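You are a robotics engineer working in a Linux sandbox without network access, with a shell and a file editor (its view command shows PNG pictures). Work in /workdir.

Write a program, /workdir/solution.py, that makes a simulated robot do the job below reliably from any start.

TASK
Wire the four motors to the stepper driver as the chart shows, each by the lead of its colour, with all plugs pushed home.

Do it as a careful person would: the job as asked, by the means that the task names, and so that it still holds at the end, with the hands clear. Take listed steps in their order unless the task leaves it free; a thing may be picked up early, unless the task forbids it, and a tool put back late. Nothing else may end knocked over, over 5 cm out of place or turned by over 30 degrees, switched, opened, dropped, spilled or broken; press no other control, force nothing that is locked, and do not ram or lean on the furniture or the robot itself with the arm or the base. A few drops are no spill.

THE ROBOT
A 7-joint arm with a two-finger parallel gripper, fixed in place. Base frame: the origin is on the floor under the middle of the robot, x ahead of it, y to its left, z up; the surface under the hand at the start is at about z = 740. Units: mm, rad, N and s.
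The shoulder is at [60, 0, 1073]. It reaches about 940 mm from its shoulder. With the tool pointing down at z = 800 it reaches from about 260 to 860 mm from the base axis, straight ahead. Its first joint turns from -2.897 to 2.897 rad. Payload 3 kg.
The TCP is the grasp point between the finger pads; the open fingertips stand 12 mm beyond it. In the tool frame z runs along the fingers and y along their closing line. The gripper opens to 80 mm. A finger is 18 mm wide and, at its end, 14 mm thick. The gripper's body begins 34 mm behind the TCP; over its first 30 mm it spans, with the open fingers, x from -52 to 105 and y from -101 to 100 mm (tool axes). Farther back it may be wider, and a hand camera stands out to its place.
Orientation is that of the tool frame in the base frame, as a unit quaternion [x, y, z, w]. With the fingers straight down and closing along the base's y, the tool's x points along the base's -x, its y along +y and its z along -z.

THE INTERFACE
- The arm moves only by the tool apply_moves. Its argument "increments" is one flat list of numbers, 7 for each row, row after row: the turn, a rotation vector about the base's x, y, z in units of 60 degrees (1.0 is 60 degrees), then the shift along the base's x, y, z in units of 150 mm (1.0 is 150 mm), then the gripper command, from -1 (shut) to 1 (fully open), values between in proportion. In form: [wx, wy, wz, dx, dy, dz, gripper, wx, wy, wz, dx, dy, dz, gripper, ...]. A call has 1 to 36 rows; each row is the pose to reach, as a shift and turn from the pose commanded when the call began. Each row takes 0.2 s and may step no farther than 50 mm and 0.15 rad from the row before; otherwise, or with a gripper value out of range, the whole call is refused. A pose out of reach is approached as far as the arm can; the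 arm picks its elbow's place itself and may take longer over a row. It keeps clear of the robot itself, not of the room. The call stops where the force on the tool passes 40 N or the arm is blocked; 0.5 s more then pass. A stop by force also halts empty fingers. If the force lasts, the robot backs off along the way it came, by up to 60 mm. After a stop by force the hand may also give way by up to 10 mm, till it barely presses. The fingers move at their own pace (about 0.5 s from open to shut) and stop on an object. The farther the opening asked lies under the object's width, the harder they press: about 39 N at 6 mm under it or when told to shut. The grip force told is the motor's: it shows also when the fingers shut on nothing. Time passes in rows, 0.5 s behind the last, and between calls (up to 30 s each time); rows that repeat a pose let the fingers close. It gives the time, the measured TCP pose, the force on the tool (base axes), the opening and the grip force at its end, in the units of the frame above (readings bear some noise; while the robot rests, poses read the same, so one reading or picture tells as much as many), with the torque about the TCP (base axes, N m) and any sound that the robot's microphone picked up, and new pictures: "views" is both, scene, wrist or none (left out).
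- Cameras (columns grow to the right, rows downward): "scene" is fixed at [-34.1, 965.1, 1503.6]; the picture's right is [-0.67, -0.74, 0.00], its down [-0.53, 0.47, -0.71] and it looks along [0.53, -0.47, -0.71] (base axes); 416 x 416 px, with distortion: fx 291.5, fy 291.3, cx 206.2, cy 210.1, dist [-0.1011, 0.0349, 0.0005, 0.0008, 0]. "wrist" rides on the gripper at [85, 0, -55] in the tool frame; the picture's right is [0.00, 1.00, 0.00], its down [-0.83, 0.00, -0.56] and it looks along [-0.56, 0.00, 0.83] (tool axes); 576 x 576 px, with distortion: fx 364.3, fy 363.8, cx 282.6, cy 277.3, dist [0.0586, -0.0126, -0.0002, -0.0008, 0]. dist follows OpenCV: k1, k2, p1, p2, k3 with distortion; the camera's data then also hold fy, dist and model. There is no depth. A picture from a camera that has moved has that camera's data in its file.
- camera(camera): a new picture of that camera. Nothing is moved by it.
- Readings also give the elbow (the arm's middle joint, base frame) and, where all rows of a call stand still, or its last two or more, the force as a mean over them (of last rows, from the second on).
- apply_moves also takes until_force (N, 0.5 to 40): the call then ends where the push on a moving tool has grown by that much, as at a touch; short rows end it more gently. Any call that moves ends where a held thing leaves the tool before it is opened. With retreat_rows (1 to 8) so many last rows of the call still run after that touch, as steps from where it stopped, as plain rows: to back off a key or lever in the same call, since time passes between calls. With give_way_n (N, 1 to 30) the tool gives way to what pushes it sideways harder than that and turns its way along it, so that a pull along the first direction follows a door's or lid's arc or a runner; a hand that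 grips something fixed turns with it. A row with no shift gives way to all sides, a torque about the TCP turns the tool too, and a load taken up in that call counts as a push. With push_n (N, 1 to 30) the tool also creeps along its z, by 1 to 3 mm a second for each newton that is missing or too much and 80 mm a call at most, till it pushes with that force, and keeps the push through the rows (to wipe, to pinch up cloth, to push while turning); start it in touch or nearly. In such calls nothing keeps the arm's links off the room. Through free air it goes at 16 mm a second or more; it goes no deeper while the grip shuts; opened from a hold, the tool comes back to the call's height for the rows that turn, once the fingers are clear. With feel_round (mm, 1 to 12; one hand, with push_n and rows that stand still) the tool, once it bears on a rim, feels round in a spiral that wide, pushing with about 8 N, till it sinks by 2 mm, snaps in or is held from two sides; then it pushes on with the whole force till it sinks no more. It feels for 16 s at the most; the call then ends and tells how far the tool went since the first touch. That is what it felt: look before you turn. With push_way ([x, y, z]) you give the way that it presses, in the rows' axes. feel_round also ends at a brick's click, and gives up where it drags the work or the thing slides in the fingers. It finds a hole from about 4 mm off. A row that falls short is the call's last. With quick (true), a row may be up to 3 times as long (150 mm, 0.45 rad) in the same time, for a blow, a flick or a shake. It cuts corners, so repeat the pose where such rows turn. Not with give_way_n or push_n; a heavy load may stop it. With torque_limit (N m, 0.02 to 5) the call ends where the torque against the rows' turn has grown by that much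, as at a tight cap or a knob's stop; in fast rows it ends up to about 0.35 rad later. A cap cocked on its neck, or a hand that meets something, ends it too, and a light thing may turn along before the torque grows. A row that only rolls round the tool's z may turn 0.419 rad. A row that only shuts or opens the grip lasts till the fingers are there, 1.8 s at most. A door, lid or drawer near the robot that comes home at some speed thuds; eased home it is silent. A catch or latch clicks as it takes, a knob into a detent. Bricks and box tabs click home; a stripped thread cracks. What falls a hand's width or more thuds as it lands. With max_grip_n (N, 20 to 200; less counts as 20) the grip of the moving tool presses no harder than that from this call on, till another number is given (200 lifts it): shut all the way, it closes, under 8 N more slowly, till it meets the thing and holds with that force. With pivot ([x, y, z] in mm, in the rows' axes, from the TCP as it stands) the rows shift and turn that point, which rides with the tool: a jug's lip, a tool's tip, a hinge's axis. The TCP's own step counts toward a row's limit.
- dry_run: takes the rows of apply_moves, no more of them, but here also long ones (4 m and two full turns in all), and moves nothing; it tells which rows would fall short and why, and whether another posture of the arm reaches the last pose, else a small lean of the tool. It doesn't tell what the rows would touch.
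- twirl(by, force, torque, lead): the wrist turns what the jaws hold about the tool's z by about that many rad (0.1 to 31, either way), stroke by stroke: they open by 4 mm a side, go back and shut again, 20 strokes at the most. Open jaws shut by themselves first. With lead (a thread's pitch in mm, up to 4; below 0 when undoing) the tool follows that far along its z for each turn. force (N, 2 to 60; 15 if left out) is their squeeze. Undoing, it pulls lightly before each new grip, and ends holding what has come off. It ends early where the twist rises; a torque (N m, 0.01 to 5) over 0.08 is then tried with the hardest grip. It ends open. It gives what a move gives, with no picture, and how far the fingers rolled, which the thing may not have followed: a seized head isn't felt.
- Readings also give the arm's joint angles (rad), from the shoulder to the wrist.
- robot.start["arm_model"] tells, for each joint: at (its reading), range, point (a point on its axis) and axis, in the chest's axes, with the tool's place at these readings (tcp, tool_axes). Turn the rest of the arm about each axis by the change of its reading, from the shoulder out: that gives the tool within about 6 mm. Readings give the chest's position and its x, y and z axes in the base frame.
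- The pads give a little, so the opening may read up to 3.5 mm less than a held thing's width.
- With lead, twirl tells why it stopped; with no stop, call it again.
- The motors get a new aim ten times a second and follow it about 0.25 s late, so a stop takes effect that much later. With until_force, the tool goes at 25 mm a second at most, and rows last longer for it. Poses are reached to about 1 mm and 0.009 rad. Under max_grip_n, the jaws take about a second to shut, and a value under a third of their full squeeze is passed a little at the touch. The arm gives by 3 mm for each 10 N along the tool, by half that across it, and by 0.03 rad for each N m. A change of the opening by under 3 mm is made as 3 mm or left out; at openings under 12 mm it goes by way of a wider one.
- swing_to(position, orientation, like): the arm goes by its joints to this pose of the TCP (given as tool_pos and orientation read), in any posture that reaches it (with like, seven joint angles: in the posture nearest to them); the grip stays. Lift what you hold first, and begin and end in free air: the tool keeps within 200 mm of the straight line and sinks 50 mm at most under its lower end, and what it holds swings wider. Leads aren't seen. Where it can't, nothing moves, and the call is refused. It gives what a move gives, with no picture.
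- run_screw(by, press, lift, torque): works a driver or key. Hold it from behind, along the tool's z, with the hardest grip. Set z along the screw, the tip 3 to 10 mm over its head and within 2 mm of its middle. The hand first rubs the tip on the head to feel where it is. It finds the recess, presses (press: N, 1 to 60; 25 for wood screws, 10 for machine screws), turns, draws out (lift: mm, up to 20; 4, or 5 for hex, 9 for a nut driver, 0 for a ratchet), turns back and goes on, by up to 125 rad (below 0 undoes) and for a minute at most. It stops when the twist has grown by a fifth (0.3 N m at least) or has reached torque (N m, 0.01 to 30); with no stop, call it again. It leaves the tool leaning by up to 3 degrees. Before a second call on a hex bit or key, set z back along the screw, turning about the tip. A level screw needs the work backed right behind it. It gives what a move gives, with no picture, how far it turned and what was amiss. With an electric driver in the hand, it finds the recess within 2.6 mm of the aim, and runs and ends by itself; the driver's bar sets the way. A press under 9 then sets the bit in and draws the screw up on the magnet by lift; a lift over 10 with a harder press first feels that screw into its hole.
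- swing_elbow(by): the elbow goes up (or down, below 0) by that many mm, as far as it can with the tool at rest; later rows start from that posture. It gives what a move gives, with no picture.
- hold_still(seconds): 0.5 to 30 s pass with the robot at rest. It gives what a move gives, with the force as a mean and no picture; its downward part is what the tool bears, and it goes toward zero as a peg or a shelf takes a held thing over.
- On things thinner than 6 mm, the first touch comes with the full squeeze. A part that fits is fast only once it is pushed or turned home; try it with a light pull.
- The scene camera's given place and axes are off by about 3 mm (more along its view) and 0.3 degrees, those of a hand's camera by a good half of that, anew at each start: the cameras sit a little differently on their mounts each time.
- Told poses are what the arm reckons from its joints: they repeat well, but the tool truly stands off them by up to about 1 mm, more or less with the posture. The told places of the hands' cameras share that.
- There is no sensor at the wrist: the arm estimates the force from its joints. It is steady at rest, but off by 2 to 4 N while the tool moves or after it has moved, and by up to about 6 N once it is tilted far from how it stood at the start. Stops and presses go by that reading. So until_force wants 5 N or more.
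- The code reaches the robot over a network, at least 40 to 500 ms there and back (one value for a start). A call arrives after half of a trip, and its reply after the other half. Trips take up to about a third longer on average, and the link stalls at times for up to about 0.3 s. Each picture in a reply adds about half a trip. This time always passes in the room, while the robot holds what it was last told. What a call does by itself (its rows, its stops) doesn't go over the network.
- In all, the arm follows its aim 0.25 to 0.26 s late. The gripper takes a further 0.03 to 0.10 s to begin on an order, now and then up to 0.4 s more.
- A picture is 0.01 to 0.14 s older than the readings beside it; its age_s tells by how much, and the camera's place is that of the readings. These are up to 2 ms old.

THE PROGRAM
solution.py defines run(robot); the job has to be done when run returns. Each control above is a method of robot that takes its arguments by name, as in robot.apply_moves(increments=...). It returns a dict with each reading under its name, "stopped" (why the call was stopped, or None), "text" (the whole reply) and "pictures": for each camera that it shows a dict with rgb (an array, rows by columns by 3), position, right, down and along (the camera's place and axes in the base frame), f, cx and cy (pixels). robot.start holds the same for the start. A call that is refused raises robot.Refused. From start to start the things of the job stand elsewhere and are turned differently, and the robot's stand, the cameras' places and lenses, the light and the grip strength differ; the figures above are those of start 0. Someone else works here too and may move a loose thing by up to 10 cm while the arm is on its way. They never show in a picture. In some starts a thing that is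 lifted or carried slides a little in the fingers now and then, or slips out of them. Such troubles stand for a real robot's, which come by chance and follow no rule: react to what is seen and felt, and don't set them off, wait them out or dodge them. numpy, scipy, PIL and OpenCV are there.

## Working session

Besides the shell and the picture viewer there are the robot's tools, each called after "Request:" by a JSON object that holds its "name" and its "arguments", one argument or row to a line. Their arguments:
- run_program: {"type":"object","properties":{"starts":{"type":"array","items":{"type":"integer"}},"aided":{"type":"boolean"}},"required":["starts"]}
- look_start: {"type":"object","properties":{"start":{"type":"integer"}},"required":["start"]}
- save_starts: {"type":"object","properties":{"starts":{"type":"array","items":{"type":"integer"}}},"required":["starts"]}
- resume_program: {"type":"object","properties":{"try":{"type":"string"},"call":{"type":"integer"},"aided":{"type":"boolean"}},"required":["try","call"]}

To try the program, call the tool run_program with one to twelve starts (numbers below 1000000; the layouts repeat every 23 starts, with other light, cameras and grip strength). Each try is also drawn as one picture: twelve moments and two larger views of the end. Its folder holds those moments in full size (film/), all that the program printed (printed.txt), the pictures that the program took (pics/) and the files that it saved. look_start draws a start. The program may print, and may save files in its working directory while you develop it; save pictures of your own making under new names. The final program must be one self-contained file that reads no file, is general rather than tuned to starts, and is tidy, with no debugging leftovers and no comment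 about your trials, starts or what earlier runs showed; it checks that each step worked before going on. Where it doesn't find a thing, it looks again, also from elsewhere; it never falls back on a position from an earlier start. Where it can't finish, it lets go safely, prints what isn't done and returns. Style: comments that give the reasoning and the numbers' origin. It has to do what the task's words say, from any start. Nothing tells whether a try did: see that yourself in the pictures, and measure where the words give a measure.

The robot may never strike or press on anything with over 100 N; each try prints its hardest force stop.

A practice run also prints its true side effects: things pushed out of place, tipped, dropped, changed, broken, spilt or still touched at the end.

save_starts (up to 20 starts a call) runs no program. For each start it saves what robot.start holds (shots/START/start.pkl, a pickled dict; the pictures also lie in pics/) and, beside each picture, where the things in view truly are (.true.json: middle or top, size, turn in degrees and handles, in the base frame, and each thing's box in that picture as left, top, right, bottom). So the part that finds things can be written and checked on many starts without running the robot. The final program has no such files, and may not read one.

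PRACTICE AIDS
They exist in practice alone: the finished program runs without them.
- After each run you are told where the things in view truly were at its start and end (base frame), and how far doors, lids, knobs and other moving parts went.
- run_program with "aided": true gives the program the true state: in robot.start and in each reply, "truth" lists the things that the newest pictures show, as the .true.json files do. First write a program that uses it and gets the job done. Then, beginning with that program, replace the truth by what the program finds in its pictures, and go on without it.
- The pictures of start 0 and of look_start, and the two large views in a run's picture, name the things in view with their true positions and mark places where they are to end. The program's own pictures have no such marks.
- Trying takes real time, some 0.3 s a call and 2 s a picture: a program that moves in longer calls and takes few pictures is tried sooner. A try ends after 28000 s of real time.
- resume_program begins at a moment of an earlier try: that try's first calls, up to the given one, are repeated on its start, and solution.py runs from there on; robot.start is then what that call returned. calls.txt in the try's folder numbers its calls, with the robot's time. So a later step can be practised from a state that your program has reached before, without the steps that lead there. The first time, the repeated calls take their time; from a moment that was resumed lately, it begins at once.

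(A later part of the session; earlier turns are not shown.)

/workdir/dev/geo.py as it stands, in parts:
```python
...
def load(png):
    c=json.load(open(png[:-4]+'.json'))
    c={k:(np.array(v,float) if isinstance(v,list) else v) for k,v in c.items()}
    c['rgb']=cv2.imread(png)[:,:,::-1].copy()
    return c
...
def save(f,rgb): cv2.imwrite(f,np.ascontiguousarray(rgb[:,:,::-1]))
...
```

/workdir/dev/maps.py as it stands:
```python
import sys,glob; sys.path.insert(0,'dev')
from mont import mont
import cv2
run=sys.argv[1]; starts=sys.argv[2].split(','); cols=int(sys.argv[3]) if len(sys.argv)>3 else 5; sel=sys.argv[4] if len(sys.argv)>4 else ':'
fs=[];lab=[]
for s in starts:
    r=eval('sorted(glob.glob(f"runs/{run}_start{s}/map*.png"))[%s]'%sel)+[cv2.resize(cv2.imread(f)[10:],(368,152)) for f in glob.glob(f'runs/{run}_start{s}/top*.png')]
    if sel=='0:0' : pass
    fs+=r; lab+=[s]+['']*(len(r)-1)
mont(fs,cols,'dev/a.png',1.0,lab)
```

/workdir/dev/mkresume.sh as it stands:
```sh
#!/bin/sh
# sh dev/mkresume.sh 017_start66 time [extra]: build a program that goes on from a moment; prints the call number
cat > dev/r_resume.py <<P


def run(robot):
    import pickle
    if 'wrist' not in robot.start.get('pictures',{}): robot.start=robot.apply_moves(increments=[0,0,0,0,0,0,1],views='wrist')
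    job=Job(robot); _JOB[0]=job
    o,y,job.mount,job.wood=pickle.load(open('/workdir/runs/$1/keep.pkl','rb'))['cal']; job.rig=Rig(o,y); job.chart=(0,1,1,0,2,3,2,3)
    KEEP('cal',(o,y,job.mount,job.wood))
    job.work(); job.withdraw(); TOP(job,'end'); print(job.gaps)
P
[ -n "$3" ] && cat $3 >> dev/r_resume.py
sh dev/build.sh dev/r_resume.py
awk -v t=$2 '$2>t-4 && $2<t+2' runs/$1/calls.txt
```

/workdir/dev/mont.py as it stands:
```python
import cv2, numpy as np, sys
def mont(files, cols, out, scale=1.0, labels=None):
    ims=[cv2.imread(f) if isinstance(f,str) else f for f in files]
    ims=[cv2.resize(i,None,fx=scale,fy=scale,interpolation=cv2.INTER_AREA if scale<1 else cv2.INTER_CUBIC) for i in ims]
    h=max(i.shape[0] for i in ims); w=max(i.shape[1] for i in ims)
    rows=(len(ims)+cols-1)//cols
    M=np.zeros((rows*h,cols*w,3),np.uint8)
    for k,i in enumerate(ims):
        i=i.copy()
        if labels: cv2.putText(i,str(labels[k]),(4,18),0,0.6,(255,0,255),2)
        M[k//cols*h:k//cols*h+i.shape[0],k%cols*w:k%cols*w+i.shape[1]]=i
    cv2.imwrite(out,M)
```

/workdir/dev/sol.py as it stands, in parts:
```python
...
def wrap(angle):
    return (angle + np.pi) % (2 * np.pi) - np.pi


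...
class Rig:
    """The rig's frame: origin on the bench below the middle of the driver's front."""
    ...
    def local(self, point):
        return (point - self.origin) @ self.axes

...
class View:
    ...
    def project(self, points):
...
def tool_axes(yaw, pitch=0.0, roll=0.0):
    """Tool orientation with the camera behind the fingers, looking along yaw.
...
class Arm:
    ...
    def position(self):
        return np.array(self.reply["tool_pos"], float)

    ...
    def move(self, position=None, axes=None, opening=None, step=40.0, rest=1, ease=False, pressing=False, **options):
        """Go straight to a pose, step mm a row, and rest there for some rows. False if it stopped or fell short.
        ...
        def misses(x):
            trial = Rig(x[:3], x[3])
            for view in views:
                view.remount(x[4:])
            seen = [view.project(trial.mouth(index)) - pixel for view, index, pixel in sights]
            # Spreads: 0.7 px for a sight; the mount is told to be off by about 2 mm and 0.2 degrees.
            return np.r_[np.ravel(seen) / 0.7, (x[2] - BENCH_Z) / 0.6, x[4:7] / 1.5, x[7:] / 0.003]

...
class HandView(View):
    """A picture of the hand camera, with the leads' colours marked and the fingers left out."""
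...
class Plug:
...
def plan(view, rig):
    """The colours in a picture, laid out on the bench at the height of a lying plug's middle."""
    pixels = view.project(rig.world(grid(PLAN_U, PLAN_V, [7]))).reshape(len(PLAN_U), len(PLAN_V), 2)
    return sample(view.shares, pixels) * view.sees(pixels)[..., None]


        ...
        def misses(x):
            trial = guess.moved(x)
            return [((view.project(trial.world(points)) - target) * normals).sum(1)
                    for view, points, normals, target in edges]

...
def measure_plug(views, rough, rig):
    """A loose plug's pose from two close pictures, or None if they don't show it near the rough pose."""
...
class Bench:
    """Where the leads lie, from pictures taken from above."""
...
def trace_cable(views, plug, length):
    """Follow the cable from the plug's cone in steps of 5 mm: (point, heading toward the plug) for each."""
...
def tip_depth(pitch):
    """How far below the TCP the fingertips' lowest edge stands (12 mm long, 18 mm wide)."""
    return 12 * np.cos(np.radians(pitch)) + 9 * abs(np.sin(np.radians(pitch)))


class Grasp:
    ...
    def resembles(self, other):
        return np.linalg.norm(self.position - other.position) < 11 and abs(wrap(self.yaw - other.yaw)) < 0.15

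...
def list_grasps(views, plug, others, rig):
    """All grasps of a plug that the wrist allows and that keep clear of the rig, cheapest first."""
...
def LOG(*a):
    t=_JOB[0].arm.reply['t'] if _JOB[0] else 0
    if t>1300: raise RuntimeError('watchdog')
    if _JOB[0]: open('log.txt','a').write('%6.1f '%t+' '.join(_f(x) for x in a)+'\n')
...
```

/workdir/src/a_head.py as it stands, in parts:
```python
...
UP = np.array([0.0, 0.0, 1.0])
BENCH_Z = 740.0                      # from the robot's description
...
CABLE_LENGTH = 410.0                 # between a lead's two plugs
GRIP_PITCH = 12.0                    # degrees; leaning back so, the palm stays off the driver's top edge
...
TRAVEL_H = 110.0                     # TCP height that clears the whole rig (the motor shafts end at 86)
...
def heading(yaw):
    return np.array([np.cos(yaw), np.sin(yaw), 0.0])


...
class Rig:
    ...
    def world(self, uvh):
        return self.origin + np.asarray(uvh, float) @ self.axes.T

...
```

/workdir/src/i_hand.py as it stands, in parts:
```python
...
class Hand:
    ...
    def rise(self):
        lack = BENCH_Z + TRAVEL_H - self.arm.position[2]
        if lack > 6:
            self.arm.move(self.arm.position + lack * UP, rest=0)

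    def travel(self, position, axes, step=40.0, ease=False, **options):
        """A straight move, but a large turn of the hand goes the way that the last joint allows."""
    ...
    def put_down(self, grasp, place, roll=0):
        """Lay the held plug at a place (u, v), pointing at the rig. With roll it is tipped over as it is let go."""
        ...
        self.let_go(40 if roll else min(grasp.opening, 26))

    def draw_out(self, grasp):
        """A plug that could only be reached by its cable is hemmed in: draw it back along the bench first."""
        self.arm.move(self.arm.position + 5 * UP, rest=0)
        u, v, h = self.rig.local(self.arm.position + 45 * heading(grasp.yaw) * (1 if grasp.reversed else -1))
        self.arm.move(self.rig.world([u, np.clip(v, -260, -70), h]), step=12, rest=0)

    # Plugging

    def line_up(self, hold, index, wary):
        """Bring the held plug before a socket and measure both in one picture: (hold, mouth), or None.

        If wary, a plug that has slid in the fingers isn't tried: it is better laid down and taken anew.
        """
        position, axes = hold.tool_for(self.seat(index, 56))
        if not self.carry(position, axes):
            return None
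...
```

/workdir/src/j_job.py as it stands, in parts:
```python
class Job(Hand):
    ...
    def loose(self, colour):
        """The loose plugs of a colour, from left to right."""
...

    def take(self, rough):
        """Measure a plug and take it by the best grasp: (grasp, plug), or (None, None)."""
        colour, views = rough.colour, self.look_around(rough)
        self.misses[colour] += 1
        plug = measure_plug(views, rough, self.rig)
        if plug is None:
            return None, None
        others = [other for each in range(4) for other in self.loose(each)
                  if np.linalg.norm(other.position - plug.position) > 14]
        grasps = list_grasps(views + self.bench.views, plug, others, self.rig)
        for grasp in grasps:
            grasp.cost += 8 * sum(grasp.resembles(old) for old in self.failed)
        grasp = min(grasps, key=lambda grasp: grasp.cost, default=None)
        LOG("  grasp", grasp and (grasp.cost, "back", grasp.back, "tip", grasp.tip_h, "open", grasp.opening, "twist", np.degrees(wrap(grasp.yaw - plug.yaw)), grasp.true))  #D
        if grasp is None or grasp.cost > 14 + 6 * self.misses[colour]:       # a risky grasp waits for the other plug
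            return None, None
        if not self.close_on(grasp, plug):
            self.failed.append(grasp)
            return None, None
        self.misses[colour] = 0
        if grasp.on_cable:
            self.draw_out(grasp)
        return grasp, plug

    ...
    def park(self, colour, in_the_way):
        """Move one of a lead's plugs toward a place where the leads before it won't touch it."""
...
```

```bash
cd /workdir; cat > dev/t_stuck.py <<'EOF'
import sys,pickle,glob,json; sys.path.insert(0,'dev')
from sol import *; import geo
run='runs/019_start87'
o,y,m,wood=pickle.load(open(run+'/keep.pkl','rb'))['cal']; rig=Rig(o,y)
V=lambda k:HandView(geo.load(f'{run}/pics/{k:03d}_wrist.png'),m,wood,80)
far=[V(k) for k in (327,328,329)]; views=[V(330),V(331)]
b=Bench(far,[plan(v,rig) for v in far],rig)
rough=min(b.plugs[2],key=lambda p:np.linalg.norm(rig.local(p.position)[:2]-[77,-7]))
plug=measure_plug(views,rough,rig)
tr=trace_cable(views+far,plug,160)
print([(tuple(rig.local(p)[:2].round().astype(int).tolist()),int(np.degrees(wrap(a-rig.yaw)))) for p,a in tr])
gs=list_grasps(views+far,plug,[],rig)
print(len(gs))
for g in gs[:12]: print(round(g.cost,1),g.back,rig.local(g.position).round(),round(np.degrees(wrap(g.yaw-rig.yaw))),g.opening)
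ims=[]
for v in views+[far[1]]:
    im=v.rgb.astype(np.uint8).copy()
    for p,a in tr: cv2.circle(im,tuple(v.project(p).astype(int).tolist()),1,(255,255,255),-1)
    ims.append(im[::-1,::-1])
geo.save('dev/a.png',np.hstack(ims))
EOF
python dev/t_stuck.py
```

```text
[((49, -17), -76), ((44, -18), -75), ((39, -19), -74), ((34, -21), -73), ((30, -22), -71), ((25, -24), -65), ((21, -27), -64), ((16, -29), -62), ((12, -31), -62), ((7, -34), -61), ((3, -36), -63), ((-2, -37), -78), ((-7, -38), -74), ((-11, -40), -68), ((-16, -42), -65), ((-20, -44), -63), ((-25, -47), -63), ((-28, -50), -39), ((-31, -55), -33), ((-34, -59), -33), ((-36, -63), -33), ((-38, -68), -21), ((-40, -72), -18), ((-41, -77), -13), ((-41, -82), -4), ((-41, -87), 1), ((-41, -92), 5), ((-40, -97), 8), ((-39, -102), 14), ((-37, -107), 21), ((-35, -111), 28), ((-32, -115), 37)]
75
155.7 182 [ -32. -115.   13.] 83 31
160.7 177 [ -35. -111.   13.] 74 31
162.2 182 [ -32. -115.   13.] 60 26
168.5 177 [ -35. -111.   13.] 52 26
190.8 172 [ -37. -107.   13.] 67 31
202.2 182 [ -32. -115.   13.] 37 22
209.5 172 [ -37. -107.   13.] 44 26
234.3 182 [ -32. -115.   13.] 37 15
240.6 177 [ -35. -111.   13.] 29 22
266.4 167 [ -39. -102.   13.] 37 26
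273.9 177 [ -35. -111.   13.] 29 15
289.0 182 [ -32. -115.   13.] 15 26
```

View /workdir/dev/a.png

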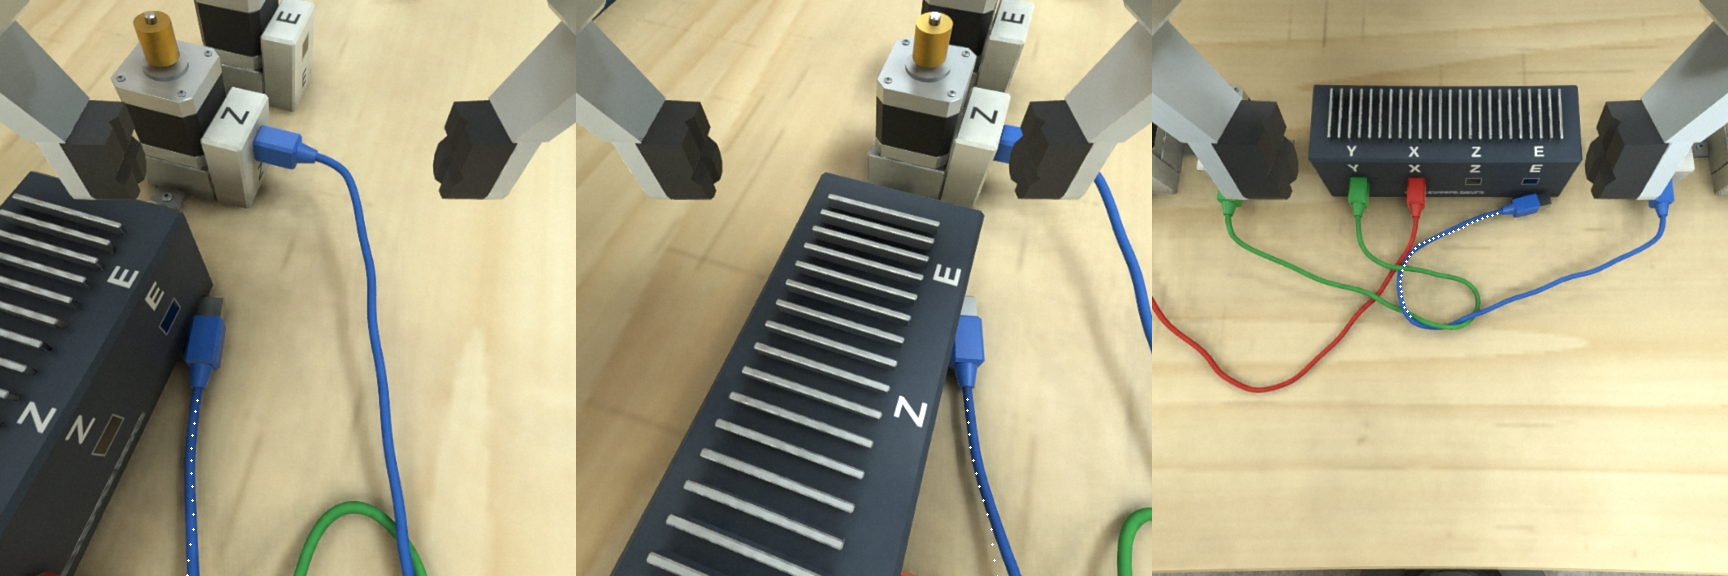

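```bash
cd /workdir; cat src/h_grasp.py | sed -n 58,140p; sed -n 120,215p src/j_job.py
```

```text
def wrist_limited(position, yaw, low=-105, high=195):
    """The heading nearest to yaw that keeps the last joint off its stops."""
    now = wrist_turn(position, yaw)
    return yaw + np.radians(np.clip(now, low, high) - now)


def tip_depth(pitch):
    """How far below the TCP the fingertips' lowest edge stands (12 mm long, 18 mm wide)."""
    return 12 * np.cos(np.radians(pitch)) + 9 * abs(np.sin(np.radians(pitch)))


class Grasp:
    """A way to take a lead at a point, back mm behind its plug's middle, where it runs along yaw.

    The hand may be twisted off that line (the jaws then square the plug) or rolled, to keep the palm off
    the rig. Only a nearly straight grasp of the body is true enough to be carried on into a socket.
    """

    def __init__(self, point, back, yaw, twist, pitch, roll, tip_h, opening, cost):
        self.back, self.pitch, self.opening, self.tip_h, self.cost = back, pitch, opening, tip_h, cost
        self.yaw, self.reversed, self.on_cable = yaw + twist, abs(twist) > 2, back > 22
        self.true = abs(twist) < 0.25 and not roll and 0 < back < 10
        self.axes = tool_axes(self.yaw, pitch, roll)
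        lean = np.sin(np.radians(roll))
        self.position = (np.r_[point[:2], BENCH_Z + tip_h + tip_depth(pitch) + (opening / 2 + 14) * abs(lean)]
                         - 10 * lean * heading(self.yaw + np.pi / 2))

    def resembles(self, other):
        return np.linalg.norm(self.position - other.position) < 11 and abs(wrap(self.yaw - other.yaw)) < 0.15

    def hindrance(self, views, plug, others):
        """What other leads, and the lead's own other leg, add to the cost.

        A cable that is shut in with the plug would be carried off and torn from its socket. Under a finger it
        only gives way, and fingertips that stay 6 mm over the bench pass over it. Another plug stops the finger.
        """
        reach = self.opening / 2 + 15
        cells = grid(np.arange(-10, 11, 2.5), np.linspace(-reach, reach, 25), [2.5, 9, 15, 21, 28, 36])
        points = np.r_[self.position[:2], BENCH_Z] + cells @ [heading(self.yaw), heading(self.yaw + np.pi / 2), UP]
        between, lying, met = np.abs(cells[:, 1]) < self.opening / 2, cells[:, 2] < 5, cells[:, 2] > self.tip_h - 2
        in_all, in_any = shown_at(views, points)
        surely, maybe = (np.delete(shown, plug.colour, -1).any(-1) for shown in (in_all, in_any))
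        twin = in_all[:, plug.colour] & ~between & met & (cells[:, 2] < 12)
        cost = (surely * met * np.where(between, 0.5, np.where(lying, 0.3, 0.04))).sum() + 0.3 * twin.sum()
        if self.on_cable:                    # the tips must reach the bench, and the jaws can't feel a second cable
            cost += 3 * (maybe & (cells[:, 2] < 16) | twin).sum()
        for other in others:
            along, across, _ = ((points[lying & ~between] - other.position) @ other.axes).T
            if other.position[2] + 7 > BENCH_Z + self.tip_h:         # its cone holds the cable up for 10 mm more
                on_plug = (-32 < along) & (along < 24) & (np.abs(across) < np.where(along > -18, 7, 4))
                cost += min(1.5 * on_plug.sum(), 20)
        return cost


def list_grasps(views, plug, others, rig):
    """All grasps of a plug that the wrist allows and that keep clear of the rig, cheapest first."""
    grasps = []
    under = max(rig.local(plug.position)[2] - 7, 0)
    pitch = np.clip(GRIP_PITCH + plug.rise, 0, 28) if abs(plug.rise) > 5 else GRIP_PITCH
    for tip_h, depth_cost in ((under + 2, 0), (max(under + 2, 6), 1)):
        for twist, opening, twist_cost in [(0, 30, 0), (0, 22, 0.5)] + [
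                (sense * twist, opening, cost) for sense in (-1, 1) for twist, opening, cost in
                ((0.2, 26, 2), (0.4, 30, 5), (0.6, 33, 7))]:
            for back, back_cost in ((GRIP_BACK - 7 * abs(twist), 0), (GRIP_BACK + 3.5, 1.5)):
                for roll in (0, -12, 12) if not depth_cost else (0,):
                    # Rolled jaws shut higher up on the plug, the more so the wider they were.
                    cost = depth_cost + twist_cost + back_cost + abs(roll) * opening / 45
                    grasps.append(Grasp(plug.world([-back, 0, 0]), back, plug.yaw, twist, pitch, roll,
                                        tip_h - abs(roll) / 10, opening, cost))
        grasps.append(Grasp(plug.world([3, 0, 0]), -3, plug.yaw, 0, 0, 0, tip_h, 22, 6 + depth_cost))
        grasps.append(Grasp(plug.position, 0, plug.yaw, np.pi, 0, 0, tip_h, 26, 7 + depth_cost))
    for k, (point, yaw) in enumerate(trace_cable(views, plug, 160)):
        for twist, opening, cost in ((0, 22, 12), (0, 15, 13), (0.4, 26, 13), (-0.4, 26, 13), (0.8, 31, 14),
                                     (-0.8, 31, 14), (np.pi, 22, 15)):
            grasps.append(Grasp(point, 27 + 5 * k, yaw, twist, 0, 0, 0.8, opening, cost + 0.2 * k))
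    grasps = [grasp for grasp in grasps if -105 < wrist_turn(grasp.position, grasp.yaw) < 195
              and not hits_rig(rig, grasp.position, grasp.axes, grasp.opening)]
    for grasp in grasps:
        grasp.cost += grasp.hindrance(views, plug, others)
    return sorted(grasps, key=lambda grasp: grasp.cost)
        """Measure a plug and take it by the best grasp: (grasp, plug), or (None, None)."""
        colour, views = rough.colour, self.look_around(rough)
        self.misses[colour] += 1
        plug = measure_plug(views, rough, self.rig)
        if plug is None:
            return None, None
        others = [other for each in range(4) for other in self.loose(each)
                  if np.linalg.norm(other.position - plug.position) > 14]
        grasps = list_grasps(views + self.bench.views, plug, others, self.rig)
        for grasp in grasps:
            grasp.cost += 8 * sum(grasp.resembles(old) for old in self.failed)
        grasp = min(grasps, key=lambda grasp: grasp.cost, default=None)
        LOG("  grasp", grasp and (grasp.cost, "back", grasp.back, "tip", grasp.tip_h, "open", grasp.opening, "twist", np.degrees(wrap(grasp.yaw - plug.yaw)), grasp.true))  #D
        if grasp is None or grasp.cost > 14 + 6 * self.misses[colour]:       # a risky grasp waits for the other plug
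            return None, None
        if not self.close_on(grasp, plug):
            self.failed.append(grasp)
            return None, None
        self.misses[colour] = 0
        if grasp.on_cable:
            self.draw_out(grasp)
        return grasp, plug

    def lay_aside(self, grasp, rough, roll=0):
        """Lay the held plug at the nearest place where it can be taken well."""
        mates = self.places([plug for plug in self.loose(rough.colour) if plug is not rough])
        place = self.free_place(rough.colour, [self.rig.local(self.arm.position)[0], -135], mates)
        LOG("  ASIDE", place, roll)  #D
        self.put_down(grasp, place, roll)

    def park(self, colour, in_the_way):
        """Move one of a lead's plugs toward a place where the leads before it won't touch it."""
        plugs = self.loose(colour)
        now = self.places(plugs)
        targets = self.free_pair(colour, now) if len(plugs) == 2 else self.free_place(colour, now[0])[None]
        ways = targets - now
        turns = range(len(plugs))[::1 if ways[:, 0].sum() < 0 else -1]       # the leading plug first
        turns = [k for k in turns if in_the_way[k] or abs(ways[k, 0]) > 35]
        k = turns[self.misses[colour] % len(turns)]
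        LOG("PARK", COLOURS[colour], k, targets)  #D
        grasp, _ = self.take(plugs[k])
        if grasp is not None:
            self.put_down(grasp, targets[k])

    def lift_aside(self, colour, lower):
        """Lift a whole lead off the one below it."""
        self.lifts[colour] += 1
        plugs = self.loose(colour)
        near, far = self.free_pair(colour, self.places(plugs), lower)
        LOG("LIFT", COLOURS[colour], near, far)  #D
        rough = plugs[self.misses[colour] % 2]
        grasp, _ = self.take(rough)
        if grasp is None:
            return
        if grasp.on_cable or grasp.reversed:
            self.lay_aside(grasp, rough)
        elif self.hoist(far, near):
            self.put_down(grasp, near)
        else:
            self.let_go()

    def pins(self, upper, lower):
        """Whether a lead lies on another one close to its plug, and is free to be lifted off."""
        return ((upper, lower) in self.bench.crossings and not self.bench.covered(upper) and self.lifts[upper] < 3
                and len(self.loose(upper)) == 2 and len(self.loose(lower)) > 0
                and self.bench.distance(upper, self.places(self.loose(lower))).min() < 50)

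    def make_room(self, colour, other):
        """Take one step to clear the way for a lead; False if the other lead isn't in its way.

        A plug that ends under a wired loop would have to be dug out, and one that lies on the cable would be
        carried off with it.
        """
        places = self.places(self.loose(other))
        if not len(places) or self.shifts[other] >= 8:
            return False
        buried = under_loop(self.sockets(colour), places, 30)         # what a finger needs
        riding = (self.bench.distance(colour, places) < 55) & ((other, colour) in self.bench.crossings)
        if buried.any() and self.pins(colour, other):
            self.lift_aside(colour, other)
        elif not buried.any() and self.pins(other, colour):
            self.lift_aside(other, colour)
        elif (buried | riding).any():
            self.park(other, buried | riding)
        else:
            return False
        self.shifts[other] += 1
        return True

    def finish_plug(self, index, grasp, rough, aim):
        """Push a lined-up plug home and let go, or draw it back and lay it down for a new grasp."""
        arm, rig = self.arm, self.rig
        gap, snapped = (np.inf, False) if aim is None else self.press(index, *aim)
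        if snapped or gap < 1:
            self.silent[index] = 0 if snapped else self.silent[index] + 1
            arm.move(opening=28, rest=3)
```

```bash
cd /workdir; python - <<'EOF'
def rep(f,a,b):
    s=open('src/'+f).read(); assert s.count(a)==1,(f,a,s.count(a)); open('src/'+f,'w').write(s.replace(a,b))
rep('i_hand.py','''    # Plugging
''','''    def drag_back(self, plug):
        """Where the jaws can't get round a plug, set the shut fingertips on it and drag it away from the rig.

        At v = -110 the palm (101 mm to each side) clears the rig at any heading.
        """
        arm, rig = self.arm, self.rig
        u, v, h = rig.local(plug.position)
        # The leaning fingertips' lowest edge is 6 mm behind the TCP, and their front 11 mm before it.
        touch, axes = rig.world([u, min(v + 6, -14), h + 7 + tip_depth(GRIP_PITCH)]), tool_axes(rig.yaw, GRIP_PITCH)
        self.travel(np.r_[touch[:2], BENCH_Z + TRAVEL_H], axes, opening=0, rest=0)
        if arm.move(touch + 35 * UP, axes, rest=2):
            arm.move(touch - 18 * UP, step=4, until_force=6)
            LOG("  DRAG", arm.position - touch, arm.force, arm.stopped)  #D
            if arm.position[2] < touch[2] + 6:
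                # 2 mm deeper, the give of the arm presses with about 7 N.
                arm.move(arm.position - 2 * UP, pressing=True)
                LOG("  pressed", arm.position - touch, arm.force, arm.stopped)  #D
                arm.move(arm.aim - rig.v * np.clip(v + 110, 30, 110), step=5, until_force=14)
                LOG("  dragged", arm.position - touch, arm.force, arm.stopped)  #D
        self.rise()

    # Plugging
''')
rep('j_job.py','''        plug = measure_plug(views, rough, self.rig)
        if plug is None:
            return None, None
        others = [other for each in range(4) for other in self.loose(each)
                  if np.linalg.norm(other.position - plug.position) > 14]
        grasps = list_grasps(views + self.bench.views, plug, others, self.rig)
        for grasp in grasps:
            grasp.cost += 8 * sum(grasp.resembles(old) for old in self.failed)
        grasp = min(grasps, key=lambda grasp: grasp.cost, default=None)
''','''        plug = measure_plug(views, rough, self.rig)
        grasp = plug and self.best_grasp(views, plug)
''')
rep('j_job.py','''        if grasp is None or grasp.cost > 14 + 6 * self.misses[colour]:       # a risky grasp waits for the other plug
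            return None, None
''','''        if grasp is None or grasp.cost > 14 + 6 * self.misses[colour]:       # a risky grasp waits for the other plug
            if self.misses[colour] > 1 and rough.score:
                self.drag_back(plug or rough)
            return None, None
''')
rep('j_job.py','''    def take(self, rough):
''','''    def best_grasp(self, views, plug):
        others = [other for colour in range(4) for other in self.loose(colour)
                  if np.linalg.norm(other.position - plug.position) > 14]
        grasps = list_grasps(views + self.bench.views, plug, others, self.rig)
        for grasp in grasps:
            grasp.cost += 8 * sum(grasp.resembles(old) for old in self.failed)
        return min(grasps, key=lambda grasp: grasp.cost, default=None)

    def take(self, rough):
''')
rep('j_job.py','''            if self.misses[colour] > 1 and rough.score:
''','''            if self.misses[colour] > 1 and any(rough is lying for lying in self.bench.plugs[colour]):
''')
rep('j_job.py','''        """Move one of a lead's plugs toward a place where the leads before it won't touch it."""''',
'''        """Move one of a lead's plugs to where the leads before it won't touch it. False if no place is better."""''')
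rep('j_job.py','''        turns = [k for k in turns if in_the_way[k] or abs(ways[k, 0]) > 35]
        k = turns''','''        turns = [k for k in turns if in_the_way[k] and np.linalg.norm(ways[k]) > 8 or abs(ways[k, 0]) > 35]
        if not turns:
            return False
        k = turns''')
rep('j_job.py','''            self.put_down(grasp, targets[k])
''','''            self.put_down(grasp, targets[k])
        return True
''')
rep('j_job.py','''        elif (buried | riding).any():
            self.park(other, buried | riding)
        else:
            return False
''','''        elif not (buried | riding).any() or not self.park(other, buried | riding):
            return False
''')
EOF
sh dev/mkresume.sh 019_start87 670
```

```text
274 666.6 s apply_moves
275 668.4 s apply_moves
276 669.8 s apply_moves
```

Request:
{"name": "resume_program", "arguments": {
  "try": "019_start87",
  "call": 275
}}

```text
start 87: the program crashed; ended at 1305 s after 227 calls; force stops 3, the hardest at 40 N; side effects: rig lead e b is still touched; picture: runs/020_start87/film.png
truly, at the start (base frame, mm): motor lead middle [258.0, 508.0, 743.0]; lead plug middle [355.0, 592.0, 747.0], turned -66.0 degrees; lead plug middle [385.0, 526.0, 747.0], turned -66.0 degrees; motor lead middle [504.0, 275.0, 744.0]; lead plug middle [530.0, 412.0, 747.0], turned -22.0 degrees; lead plug middle [589.0, 355.0, 747.0], turned -21.0 degrees; motor lead middle [446.0, 228.0, 744.0]; lead plug middle [539.0, 318.0, 747.0], turned -61.0 degrees; lead plug middle [567.0, 256.0, 747.0], turned -59.0 degrees; motor lead middle [204.0, 494.0, 745.0]; lead plug middle [196.0, 623.0, 747.0], turned -12.0 degrees; lead plug middle [267.0, 605.0, 747.0], turned -14.0 degrees
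truly, at the end (base frame, mm): motor lead middle [310.0, 552.0, 754.0]; lead plug middle [297.0, 715.0, 772.0], turned -45.0 degrees; lead plug middle [474.0, 538.0, 772.0], turned -46.0 degrees; motor lead middle [387.0, 507.0, 758.0]; lead plug middle [361.0, 650.0, 772.0], turned -43.0 degrees; lead plug middle [439.0, 573.0, 772.0], turned -45.0 degrees; motor lead middle [469.0, 431.0, 755.0]; lead plug middle [621.0, 390.0, 772.0], turned -50.0 degrees; motor lead middle [510.0, 311.0, 755.0]; lead plug middle [653.0, 291.0, 773.0], turned -45.0 degrees; dice pack middle [792.0, 184.0, 749.0], turned -41.0 degrees; badge tin middle [849.0, 240.0, 748.0], turned -55.0 degrees
Traceback (most recent call last):
  File "solution.py", line 1524, in run
    job.work(); job.withdraw(); TOP(job,'end'); print(job.gaps)
    ~~~~~~~~^^
  File "solution.py", line 1445, in work
    self.connect(todo[0])
    ~~~~~~~~~~~~^^^^^^^^^
  File "solution.py", line 1424, in connect
    self.finish_plug(index, grasp, plugs[k], self.line_up(hold, index, wary=self.steps[colour] < 8))
                                             ~~~~~~~~~~~~^^^^^^^^^^^^^^^^^^^^^^^^^^^^^^^^^^^^^^^^^^
  File "solution.py", line 1118, in line_up
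    now = self.measure_hold(hold)
  File "solution.py", line 1003, in measure_hold
    LOG("  hold", (fit.position - guess.position) @ guess.axes, fit.rise - guess.rise, fit.score, view.held_edge(hold.colour))  #D
    ~~~^^^^^^^^^^^^^^^^^^^^^^^^^^^^^^^^^^^^^^^^^^^^^^^^^^^^^^^^^^^^^^^^^^^^^^^^^^^^^^^^^^^^^^^^^^^^^^^^^^^^^^^^^^^^^^^^^^^^^^^
  File "solution.py", line 1478, in LOG
    if t>1300: raise RuntimeError('watchdog')
               ^^^^^^^^^^^^^^^^^^^^^^^^^^^^^^
RuntimeError: watchdog
```

```bash
cd /workdir; grep -v -E "joints|hover|mouth" runs/020_start87/log.txt | cut -c1-200 | head -120; python dev/maps.py 020 87 4 :
```

```text
 682.9   close look 0 0.21 1.00
 685.2   close look 1 -0.20 1.00
 687.5   close look 2 -0.12 1.00
 689.5   close look 3 0.27 1.00
 692.4   close look 6 -0.34 1.00
 692.4 scan 3 [-0.44 -0.89 -0.53 -0.56 inf inf -1.09 inf] [r>g g>b b>g g>r b>r] [[b 76 -8 -72] [y -349 -169 18] [y -286 -166 12]]
 692.4 CONNECT blue 0 4 
 698.2   measured [75.1 -9.95 6.23] -75.0 rise -0.35 roll 3.17 score 0.66 16
 698.2   grasp [155 back 182 tip 0.80 open 26 twist 138 False]
 710.2 scan 3 [-0.73 -1.08 -0.41 -0.61 inf inf -1.10 inf] [r>g g>b b>g g>r b>r] [[b 77 -7 -72] [y -347 -170 12] [y -286 -167 12]]
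 710.2 CONNECT blue 0 4 
 718.3   measured [74.9 -9.70 6.75] -74.4 rise 0.90 roll 8.31 score 0.65 16
 718.3   grasp [153 back 182 tip 0.80 open 26 twist 135 False]
 729.2   DRAG [-0.21 0.27 0.20] [1.90 -3.70 1.50] stopped in row 12: the force on the tool changed by as much as was asked; the commanded pose now lies on the row's line, as far along as the tool got
 730.4   pressed [-0.11 0.37 0.10] [1.50 -4.00 4.00] None
 735.8   dragged [-69.9 -71.1 -1.40] [3.40 -1.40 0.80] None
 745.3 scan 3 [-0.56 -0.73 -1.15 -0.88 inf inf 0.04 inf] [r>g g>b b>g b>r r>b g>r] [[b 71 -9 -65] [y -347 -170 12] [y -286 -166 12]]
 745.3 CONNECT blue 0 4 
 753.1   measured [69.9 -12.0 6.67] -68.3 rise 0.91 roll 9.99 score 0.70 1
 753.1   grasp [153 back 182 tip 0.80 open 26 twist 136 False]
 761.5   DRAG [-0.40 0.26 0.38] [0.80 -2.00 2.10] stopped in row 12: the force on the tool changed by as much as was asked; the commanded pose now lies on the row's line, as far along as the tool got
 762.6   pressed [-0.30 0.36 0.28] [0.10 -2.40 4.90] None
 767.7   dragged [-69.0 -69.1 -1.72] [3.10 0.00 0.60] None
 777.1 scan 3 [-0.75 -0.33 -0.69 -0.51 inf inf 0.15 inf] [r>g g>b b>g g>r b>r] [[b 70 -10 -65] [y -349 -170 18] [y -286 -166 12]]
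 777.1 CONNECT blue 0 4 
 785.3   measured [68.2 -12.3 6.09] -69.2 rise 0.05 roll 0.83 score 0.76 16
 785.3   grasp [148 back 177 tip 0.80 open 26 twist 123 False]
 795.8   DRAG [-0.02 0.39 0.96] [1.40 -1.40 1.00] stopped in row 11: the force on the tool changed by as much as was asked; the commanded pose now lies on the row's line, as far along as the tool got
 797.0   pressed [-0.12 0.49 0.86] [0.60 -1.90 4.00] None
 802.0   dragged [-68.6 -69.1 -0.84] [1.80 -1.50 1.40] None
 811.5 scan 3 [-0.48 -0.67 -0.31 -0.48 inf inf 0.54 inf] [r>g g>b b>g b>r g>r] [[b 67 -12 -65] [y -347 -170 12] [y -286 -166 12]]
 811.5 CONNECT blue 0 4 
 819.6   measured [66.3 -13.2 7.32] -67.3 rise -5.36 roll 1.70 score 0.91 16
 819.6   grasp [148 back 177 tip 0.80 open 26 twist 123 False]
 830.9   DRAG [-0.03 0.29 -0.17] [0.40 -2.20 1.40] stopped in row 12: the force on the tool changed by as much as was asked; the commanded pose now lies on the row's line, as far along as the tool got
 832.1   pressed [-0.03 0.39 -0.27] [0.60 -1.90 3.00] None
 837.1   dragged [-68.1 -68.5 -2.67] [1.90 -1.70 1.50] None
 846.8 scan 3 [-0.47 -0.21 -0.65 -0.66 inf inf 0.16 inf] [r>g g>b b>g b>r g>r] [[b 66 -11 -65] [y -347 -170 12] [y -286 -166 12]]
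 846.8 CONNECT blue 0 4 
 854.8   measured [64.8 -12.9 6.79] -68.7 rise -4.70 roll 1.27 score 0.88 16
 854.8   grasp [140 back 177 tip 0.80 open 26 twist 126 False]
 865.4   DRAG [0.70 -0.33 0.26] [1.70 -1.50 1.40] stopped in row 11: the force on the tool changed by as much as was asked; the commanded pose now lies on the row's line, as far along as the tool got
 866.7   pressed [0.70 -0.23 0.16] [1.20 -1.70 3.80] None
 871.7   dragged [-68.5 -69.0 -1.54] [2.10 -0.30 -1.00] None
 881.1 scan 3 [-0.53 -0.01 -0.48 -0.37 inf inf 0.49 inf] [r>g g>b b>g b>r g>r] [[b 65 -11 -65] [y -349 -170 18] [y -286 -166 12]]
 881.1 CONNECT blue 0 4 
 889.4   measured [63.6 -12.5 6.42] -66.4 rise -1.41 roll 11.0 score 0.71 1
 889.4   grasp [322 back 72 tip 0.80 open 31 twist 60.1 False]
 897.5   DRAG [-0.43 0.50 0.63] [0.90 -0.30 0.70] stopped in row 12: the force on the tool changed by as much as was asked; the commanded pose now lies on the row's line, as far along as the tool got
 898.8   pressed [-0.43 0.40 0.53] [0.30 1.20 2.50] None
 903.7   dragged [-68.5 -68.6 -1.37] [1.00 -0.50 -1.00] None
 913.1 scan 3 [-0.45 -0.52 -0.39 -0.60 inf inf 0.05 inf] [r>g g>b b>g b>r g>r] [[b 62 -12 -65] [y -347 -169 12] [y -286 -166 12]]
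 913.1 CONNECT blue 0 4 
 921.4   measured [62.2 -13.2 6.65] -65.0 rise -3.26 roll 8.39 score 0.71 1
 921.4   grasp [271 back 67 tip 0.80 open 31 twist 58.3 False]
 929.5   DRAG [-0.32 0.19 0.60] [0.70 -0.60 1.00] stopped in row 11: the force on the tool changed by as much as was asked; the commanded pose now lies on the row's line, as far along as the tool got
 930.7   pressed [-0.32 0.29 0.50] [-0.20 -1.40 4.50] None
 935.7   dragged [-67.8 -68.9 -1.70] [2.20 -1.20 -1.00] None
 945.1 scan 3 [-0.43 -0.19 -0.80 -0.19 inf inf 0.38 inf] [r>g g>b b>g b>r g>r] [[b 62 -13 -65] [y -347 -169 12] [y -286 -166 12]]
 945.1 CONNECT blue 0 4 
 952.8   measured [61.4 -13.6 6.90] -65.8 rise -5.42 roll 4.54 score 0.73 1
 952.8   grasp [144 back 172 tip 0.80 open 26 twist 119 False]
 961.8   DRAG [0.38 0.19 0.05] [0.60 0.40 0.60] stopped in row 12: the force on the tool changed by as much as was asked; the commanded pose now lies on the row's line, as far along as the tool got
 963.0   pressed [0.28 0.39 0.05] [-0.40 -0.60 4.30] None
 964.3   dragged [-4.12 -4.11 0.05] [-0.90 -0.20 1.20] stopped in row 3: the force on the tool passed its limit at 40 N (the readings are from after the stop); the commanded pose is now the measured o
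 973.8 scan 3 [-0.44 -0.41 -0.72 -0.77 inf inf 0.33 inf] [r>g g>b b>g b>r r>b g>r] [[b 61 -12 -65] [y -348 -171 18] [y -286 -166 12]]
 973.8 CONNECT blue 0 4 
 981.3   measured [60.0 -13.8 6.56] -67.4 rise -3.23 roll -4.08 score 0.74 16
 981.3   grasp [142 back 167 tip 0.80 open 31 twist 138 False]
 992.3   DRAG [0.36 0.30 0.59] [2.20 -1.50 1.20] stopped in row 12: the force on the tool changed by as much as was asked; the commanded pose now lies on the row's line, as far along as the tool got
 993.5   pressed [0.36 0.30 0.49] [1.50 -2.20 4.40] None
 994.9   dragged [-4.54 -3.50 0.59] [0.80 -1.80 0.80] stopped in row 3: the force on the tool passed its limit at 40 N (the readings are from after the stop); the commanded pose is now the measured on
1004.5 scan 3 [-0.66 -0.50 -0.62 -0.76 inf inf 0.25 inf] [r>g g>b b>g b>r g>r] [[b 61 -12 -65] [y -347 -170 12] [y -286 -166 12]]
1004.5 CONNECT blue 0 4 
1013.0   measured [60.9 -13.2 7.45] -64.9 rise -3.95 roll 6.67 score 0.73 16
1013.0   grasp [144 back 172 tip 0.80 open 31 twist 141 False]
1023.7   DRAG [0.04 0.63 -0.30] [0.70 -1.80 2.40] stopped in row 11: the force on the tool changed by as much as was asked; the commanded pose now lies on the row's line, as far along as the tool got
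1024.9   pressed [-0.06 0.63 -0.50] [-0.30 -2.70 5.90] None
1029.9   dragged [-68.7 -68.7 -2.30] [2.70 -0.40 -1.10] None
1039.4 scan 3 [-0.57 0.06 -0.28 -0.42 inf inf 0.24 inf] [r>g g>b b>g b>r g>r] [[b 61 -12 -65] [y -349 -171 18] [y -286 -167 12]]
1039.4 CONNECT blue 0 4 
1047.5   measured [60.7 -13.1 6.82] -66.6 rise -4.71 roll 5.11 score 0.74 16
1047.5   grasp [304 back 67 tip 0.80 open 31 twist 62.3 False]
1057.9   DRAG [-0.11 0.88 0.13] [0.10 -2.50 0.90] stopped in row 11: the force on the tool changed by as much as was asked; the commanded pose now lies on the row's line, as far along as the tool got
1059.1   pressed [-0.21 0.58 0.13] [-0.40 -1.00 3.60] None
1064.1   dragged [-68.4 -67.9 -1.97] [2.00 -0.10 0.70] None
1073.5 scan 3 [-0.78 -0.25 -0.55 -0.68 inf inf 0.14 inf] [r>g g>b b>g b>r g>r] [[b 61 -12 -65] [y -349 -170 18] [y -286 -166 12]]
1073.5 CONNECT blue 0 4 
1081.6   measured [60.1 -13.3 6.98] -64.1 rise -3.77 roll 9.45 score 0.71 1
1081.6   grasp [304 back 67 tip 0.80 open 31 twist 59.8 False]
1089.7   DRAG [-0.30 -0.14 0.17] [3.00 -0.20 1.30] stopped in row 11: the force on the tool passed its limit at 40 N (the readings are from after the stop); the commanded pose is now the measured one
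1090.9   pressed [-0.30 -0.04 -0.03] [2.00 -0.70 4.30] None
1095.9   dragged [-68.5 -67.7 -2.03] [3.00 0.20 0.80] None
1105.3 scan 3 [-0.75 -0.33 -0.67 -0.54 inf inf 0.15 inf] [r>g g>b b>g b>r g>r] [[b 60 -13 -65] [y -347 -170 12] [y -286 -166 12]]
1105.3 CONNECT blue 0 4 
1113.3   measured [59.8 -13.4 6.92] -64.5 rise -2.17 roll 10.8 score 0.71 1
1113.3   grasp [253 back 62 tip 0.80 open 31 twist 59.1 False]
1121.2   DRAG [0.47 0.20 -0.07] [0.10 0.00 3.60] stopped in row 11: the force on the tool changed by as much as was asked; the commanded pose now lies on the row's line, as far along as the tool got
1122.4   pressed [0.47 0.20 -0.07] [-0.30 -0.50 6.20] None
1127.4   dragged [-68.0 -68.6 -1.67] [1.10 0.80 -0.10] None
1136.9 scan 3 [-0.59 -0.00 -0.06 -0.39 inf inf 0.24 inf] [r>g g>b b>g b>r g>r] [[b 59 -13 -65] [y -347 -169 12] [y -286 -166 12]]
1136.9 CONNECT yellow 0 5 hoist
1143.9   measured [-348 -170 6.14] 15.1 rise -1.09 roll 0.14 score 1.00 1
1143.9   grasp [0.00 back 3.50 tip 2.00 open 30 twist 0.00 True]
1153.4   shut 14.3 28.6 [0.06 0.31 0.39]
1153.4   hold [-0.59 0.80 1.26] 1.52 0.92 109
1157.1   LOST 0.00 stopped in row 6: the held thing left the tool; the commanded pose is now the measured one
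1166.7 scan 3 [-0.23 0.00 -0.21 -0.70 inf inf 0.02 inf] [r>g g>b b>g b>r g>r] [[b 61 -11 -65] [y -335 -171 6] [y -285 -165 12]]
1166.7 CONNECT yellow 0 5 hoist
1175.6   measured [-334 -171 6.23] 2.89 rise -1.00 roll -0.00 score 1.00 1
1175.6   grasp [0.00 back 3.50 tip 2.00 open 30 twist 0.00 True]
1185.4   shut 14.5 29.1 [-0.60 0.34 -0.11]
1185.4   hold [-1.25 0.56 1.31] 1.62 0.91 111
1211.8   hold [0.24 0.27 -0.20] -0.52 0.91 112
1215.8   advance 7.50 11.3 [1.13 -0.14 0.60]  stopped in row 5: the force on the tool changed by as much as was asked; the commanded pose now lies on the row's line, as far along as the tool got
1217.0   advance 17 15.9 [1.63 1.06 0.60]  None
1218.8   advance 7.50 8.58 [1.98 -4.53 2.70]  None
1221.4   advance -5 -0.57 [0.55 -17.9 7.36] snap None
1226.9   seated 5 0.65 1.00
1236.4 scan 3 [-0.63 0.08 -0.49 -0.79 inf -0.80 0.64 inf] [r>g g>b b>g b>r g>r y>b] [[b 59 -12 -65] [y 311 -75 -41]]
```

View /workdir/dev/a.png

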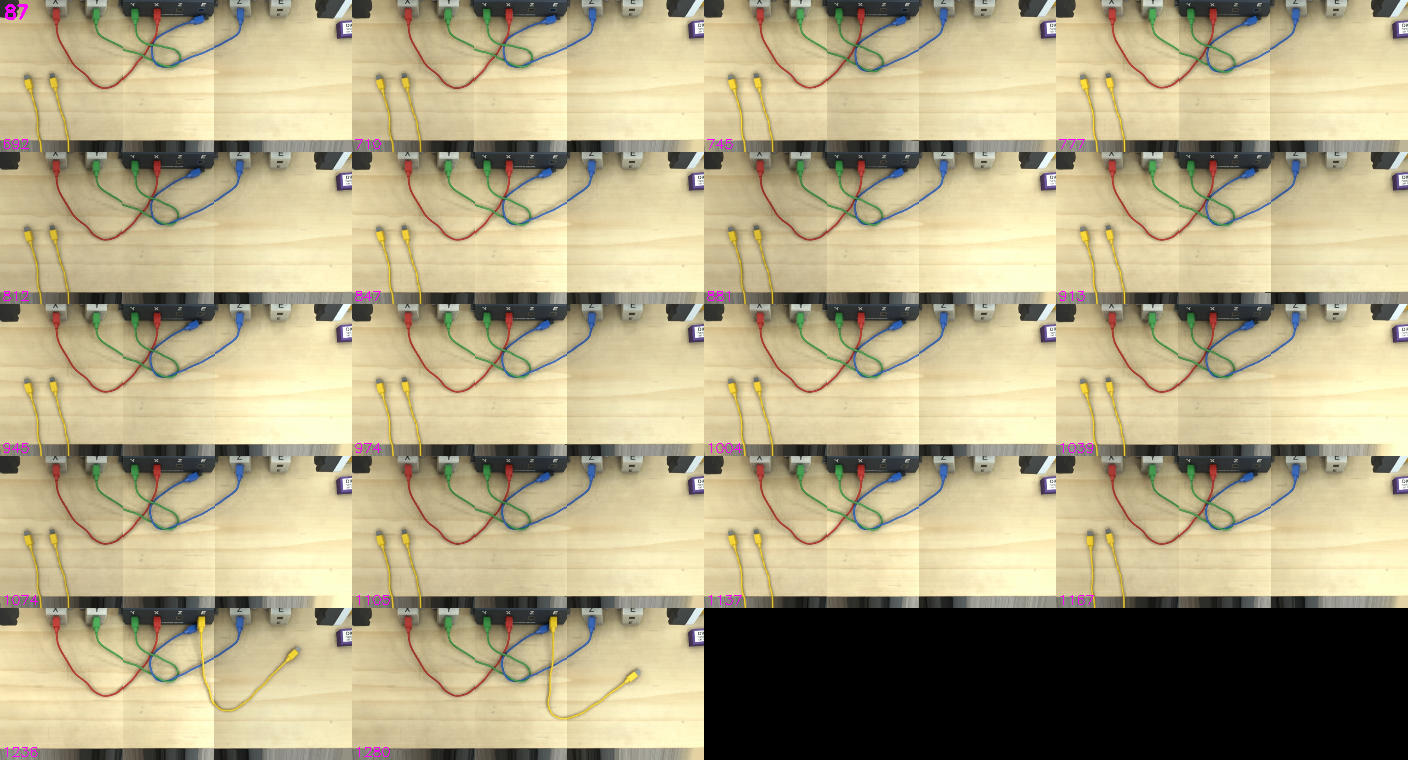

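```bash
cd /workdir; python - <<'EOF'
import re
def rep(f,a,b):
    s=open('src/'+f).read(); assert s.count(a)==1,(f,a,s.count(a)); open('src/'+f,'w').write(s.replace(a,b))
s=open('src/i_hand.py').read()
a=s.index('    def drag_back'); b=s.index('    # Plugging\n')
open('src/i_hand.py','w').write(s[:a]+s[b:])
rep('j_job.py','''            if self.misses[colour] > 1 and any(rough is lying for lying in self.bench.plugs[colour]):
                self.drag_back(plug or rough)
''','')
rep('h_grasp.py','trace_cable(views, plug, 160)','trace_cable(views, plug, CABLE_LENGTH - 110)')
EOF
sh dev/build.sh; sed -i 's/plug,160)/plug,300)/' dev/t_stuck.py; time python dev/t_stuck.py
```

```text
[((49, -17), -76), ((44, -18), -75), ((39, -19), -74), ((34, -21), -73), ((30, -22), -71), ((25, -24), -65), ((21, -27), -64), ((16, -29), -62), ((12, -31), -62), ((7, -34), -61), ((3, -36), -63), ((-2, -37), -78), ((-7, -38), -74), ((-11, -40), -68), ((-16, -42), -65), ((-20, -44), -63), ((-25, -47), -63), ((-28, -50), -39), ((-31, -55), -33), ((-34, -59), -33), ((-36, -63), -33), ((-38, -68), -21), ((-40, -72), -18), ((-41, -77), -13), ((-41, -82), -4), ((-41, -87), 1), ((-41, -92), 5), ((-40, -97), 8), ((-39, -102), 14), ((-37, -107), 21), ((-35, -111), 28), ((-32, -115), 37), ((-27, -118), 55), ((-23, -120), 62), ((-18, -122), 67), ((-14, -123), 72), ((-9, -124), 81), ((-4, -124), 91), ((1, -123), 103), ((6, -121), 108), ((11, -120), 110), ((15, -118), 112), ((20, -116), 107), ((25, -115), 109), ((29, -113), 110), ((34, -111), 111), ((39, -109), 112), ((43, -107), 111), ((48, -105), 111), ((52, -103), 116), ((57, -101), 120), ((61, -98), 117), ((66, -96), 114), ((70, -95), 110), ((75, -93), 113)]
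209
22.0 277 [  57. -101.   13.] 121 22
23.0 277 [  57. -101.   13.] 121 15
23.2 282 [ 61. -98.  13.] 140 26
23.4 287 [ 66. -96.  13.] 137 26
23.6 292 [ 70. -95.  13.] 134 26
23.8 272 [  52. -103.   13.] 70 31
23.8 297 [ 75. -93.  13.] 136 26
24.6 292 [ 70. -95.  13.] 157 31
24.8 272 [  52. -103.   13.] 116 22
24.8 297 [ 75. -93.  13.] 159 31
25.0 277 [  57. -101.   13.] -59 22
25.8 272 [  52. -103.   13.] 116 15
real	0m8.292s
user	0m8.367s
sys	0m0.970s
```

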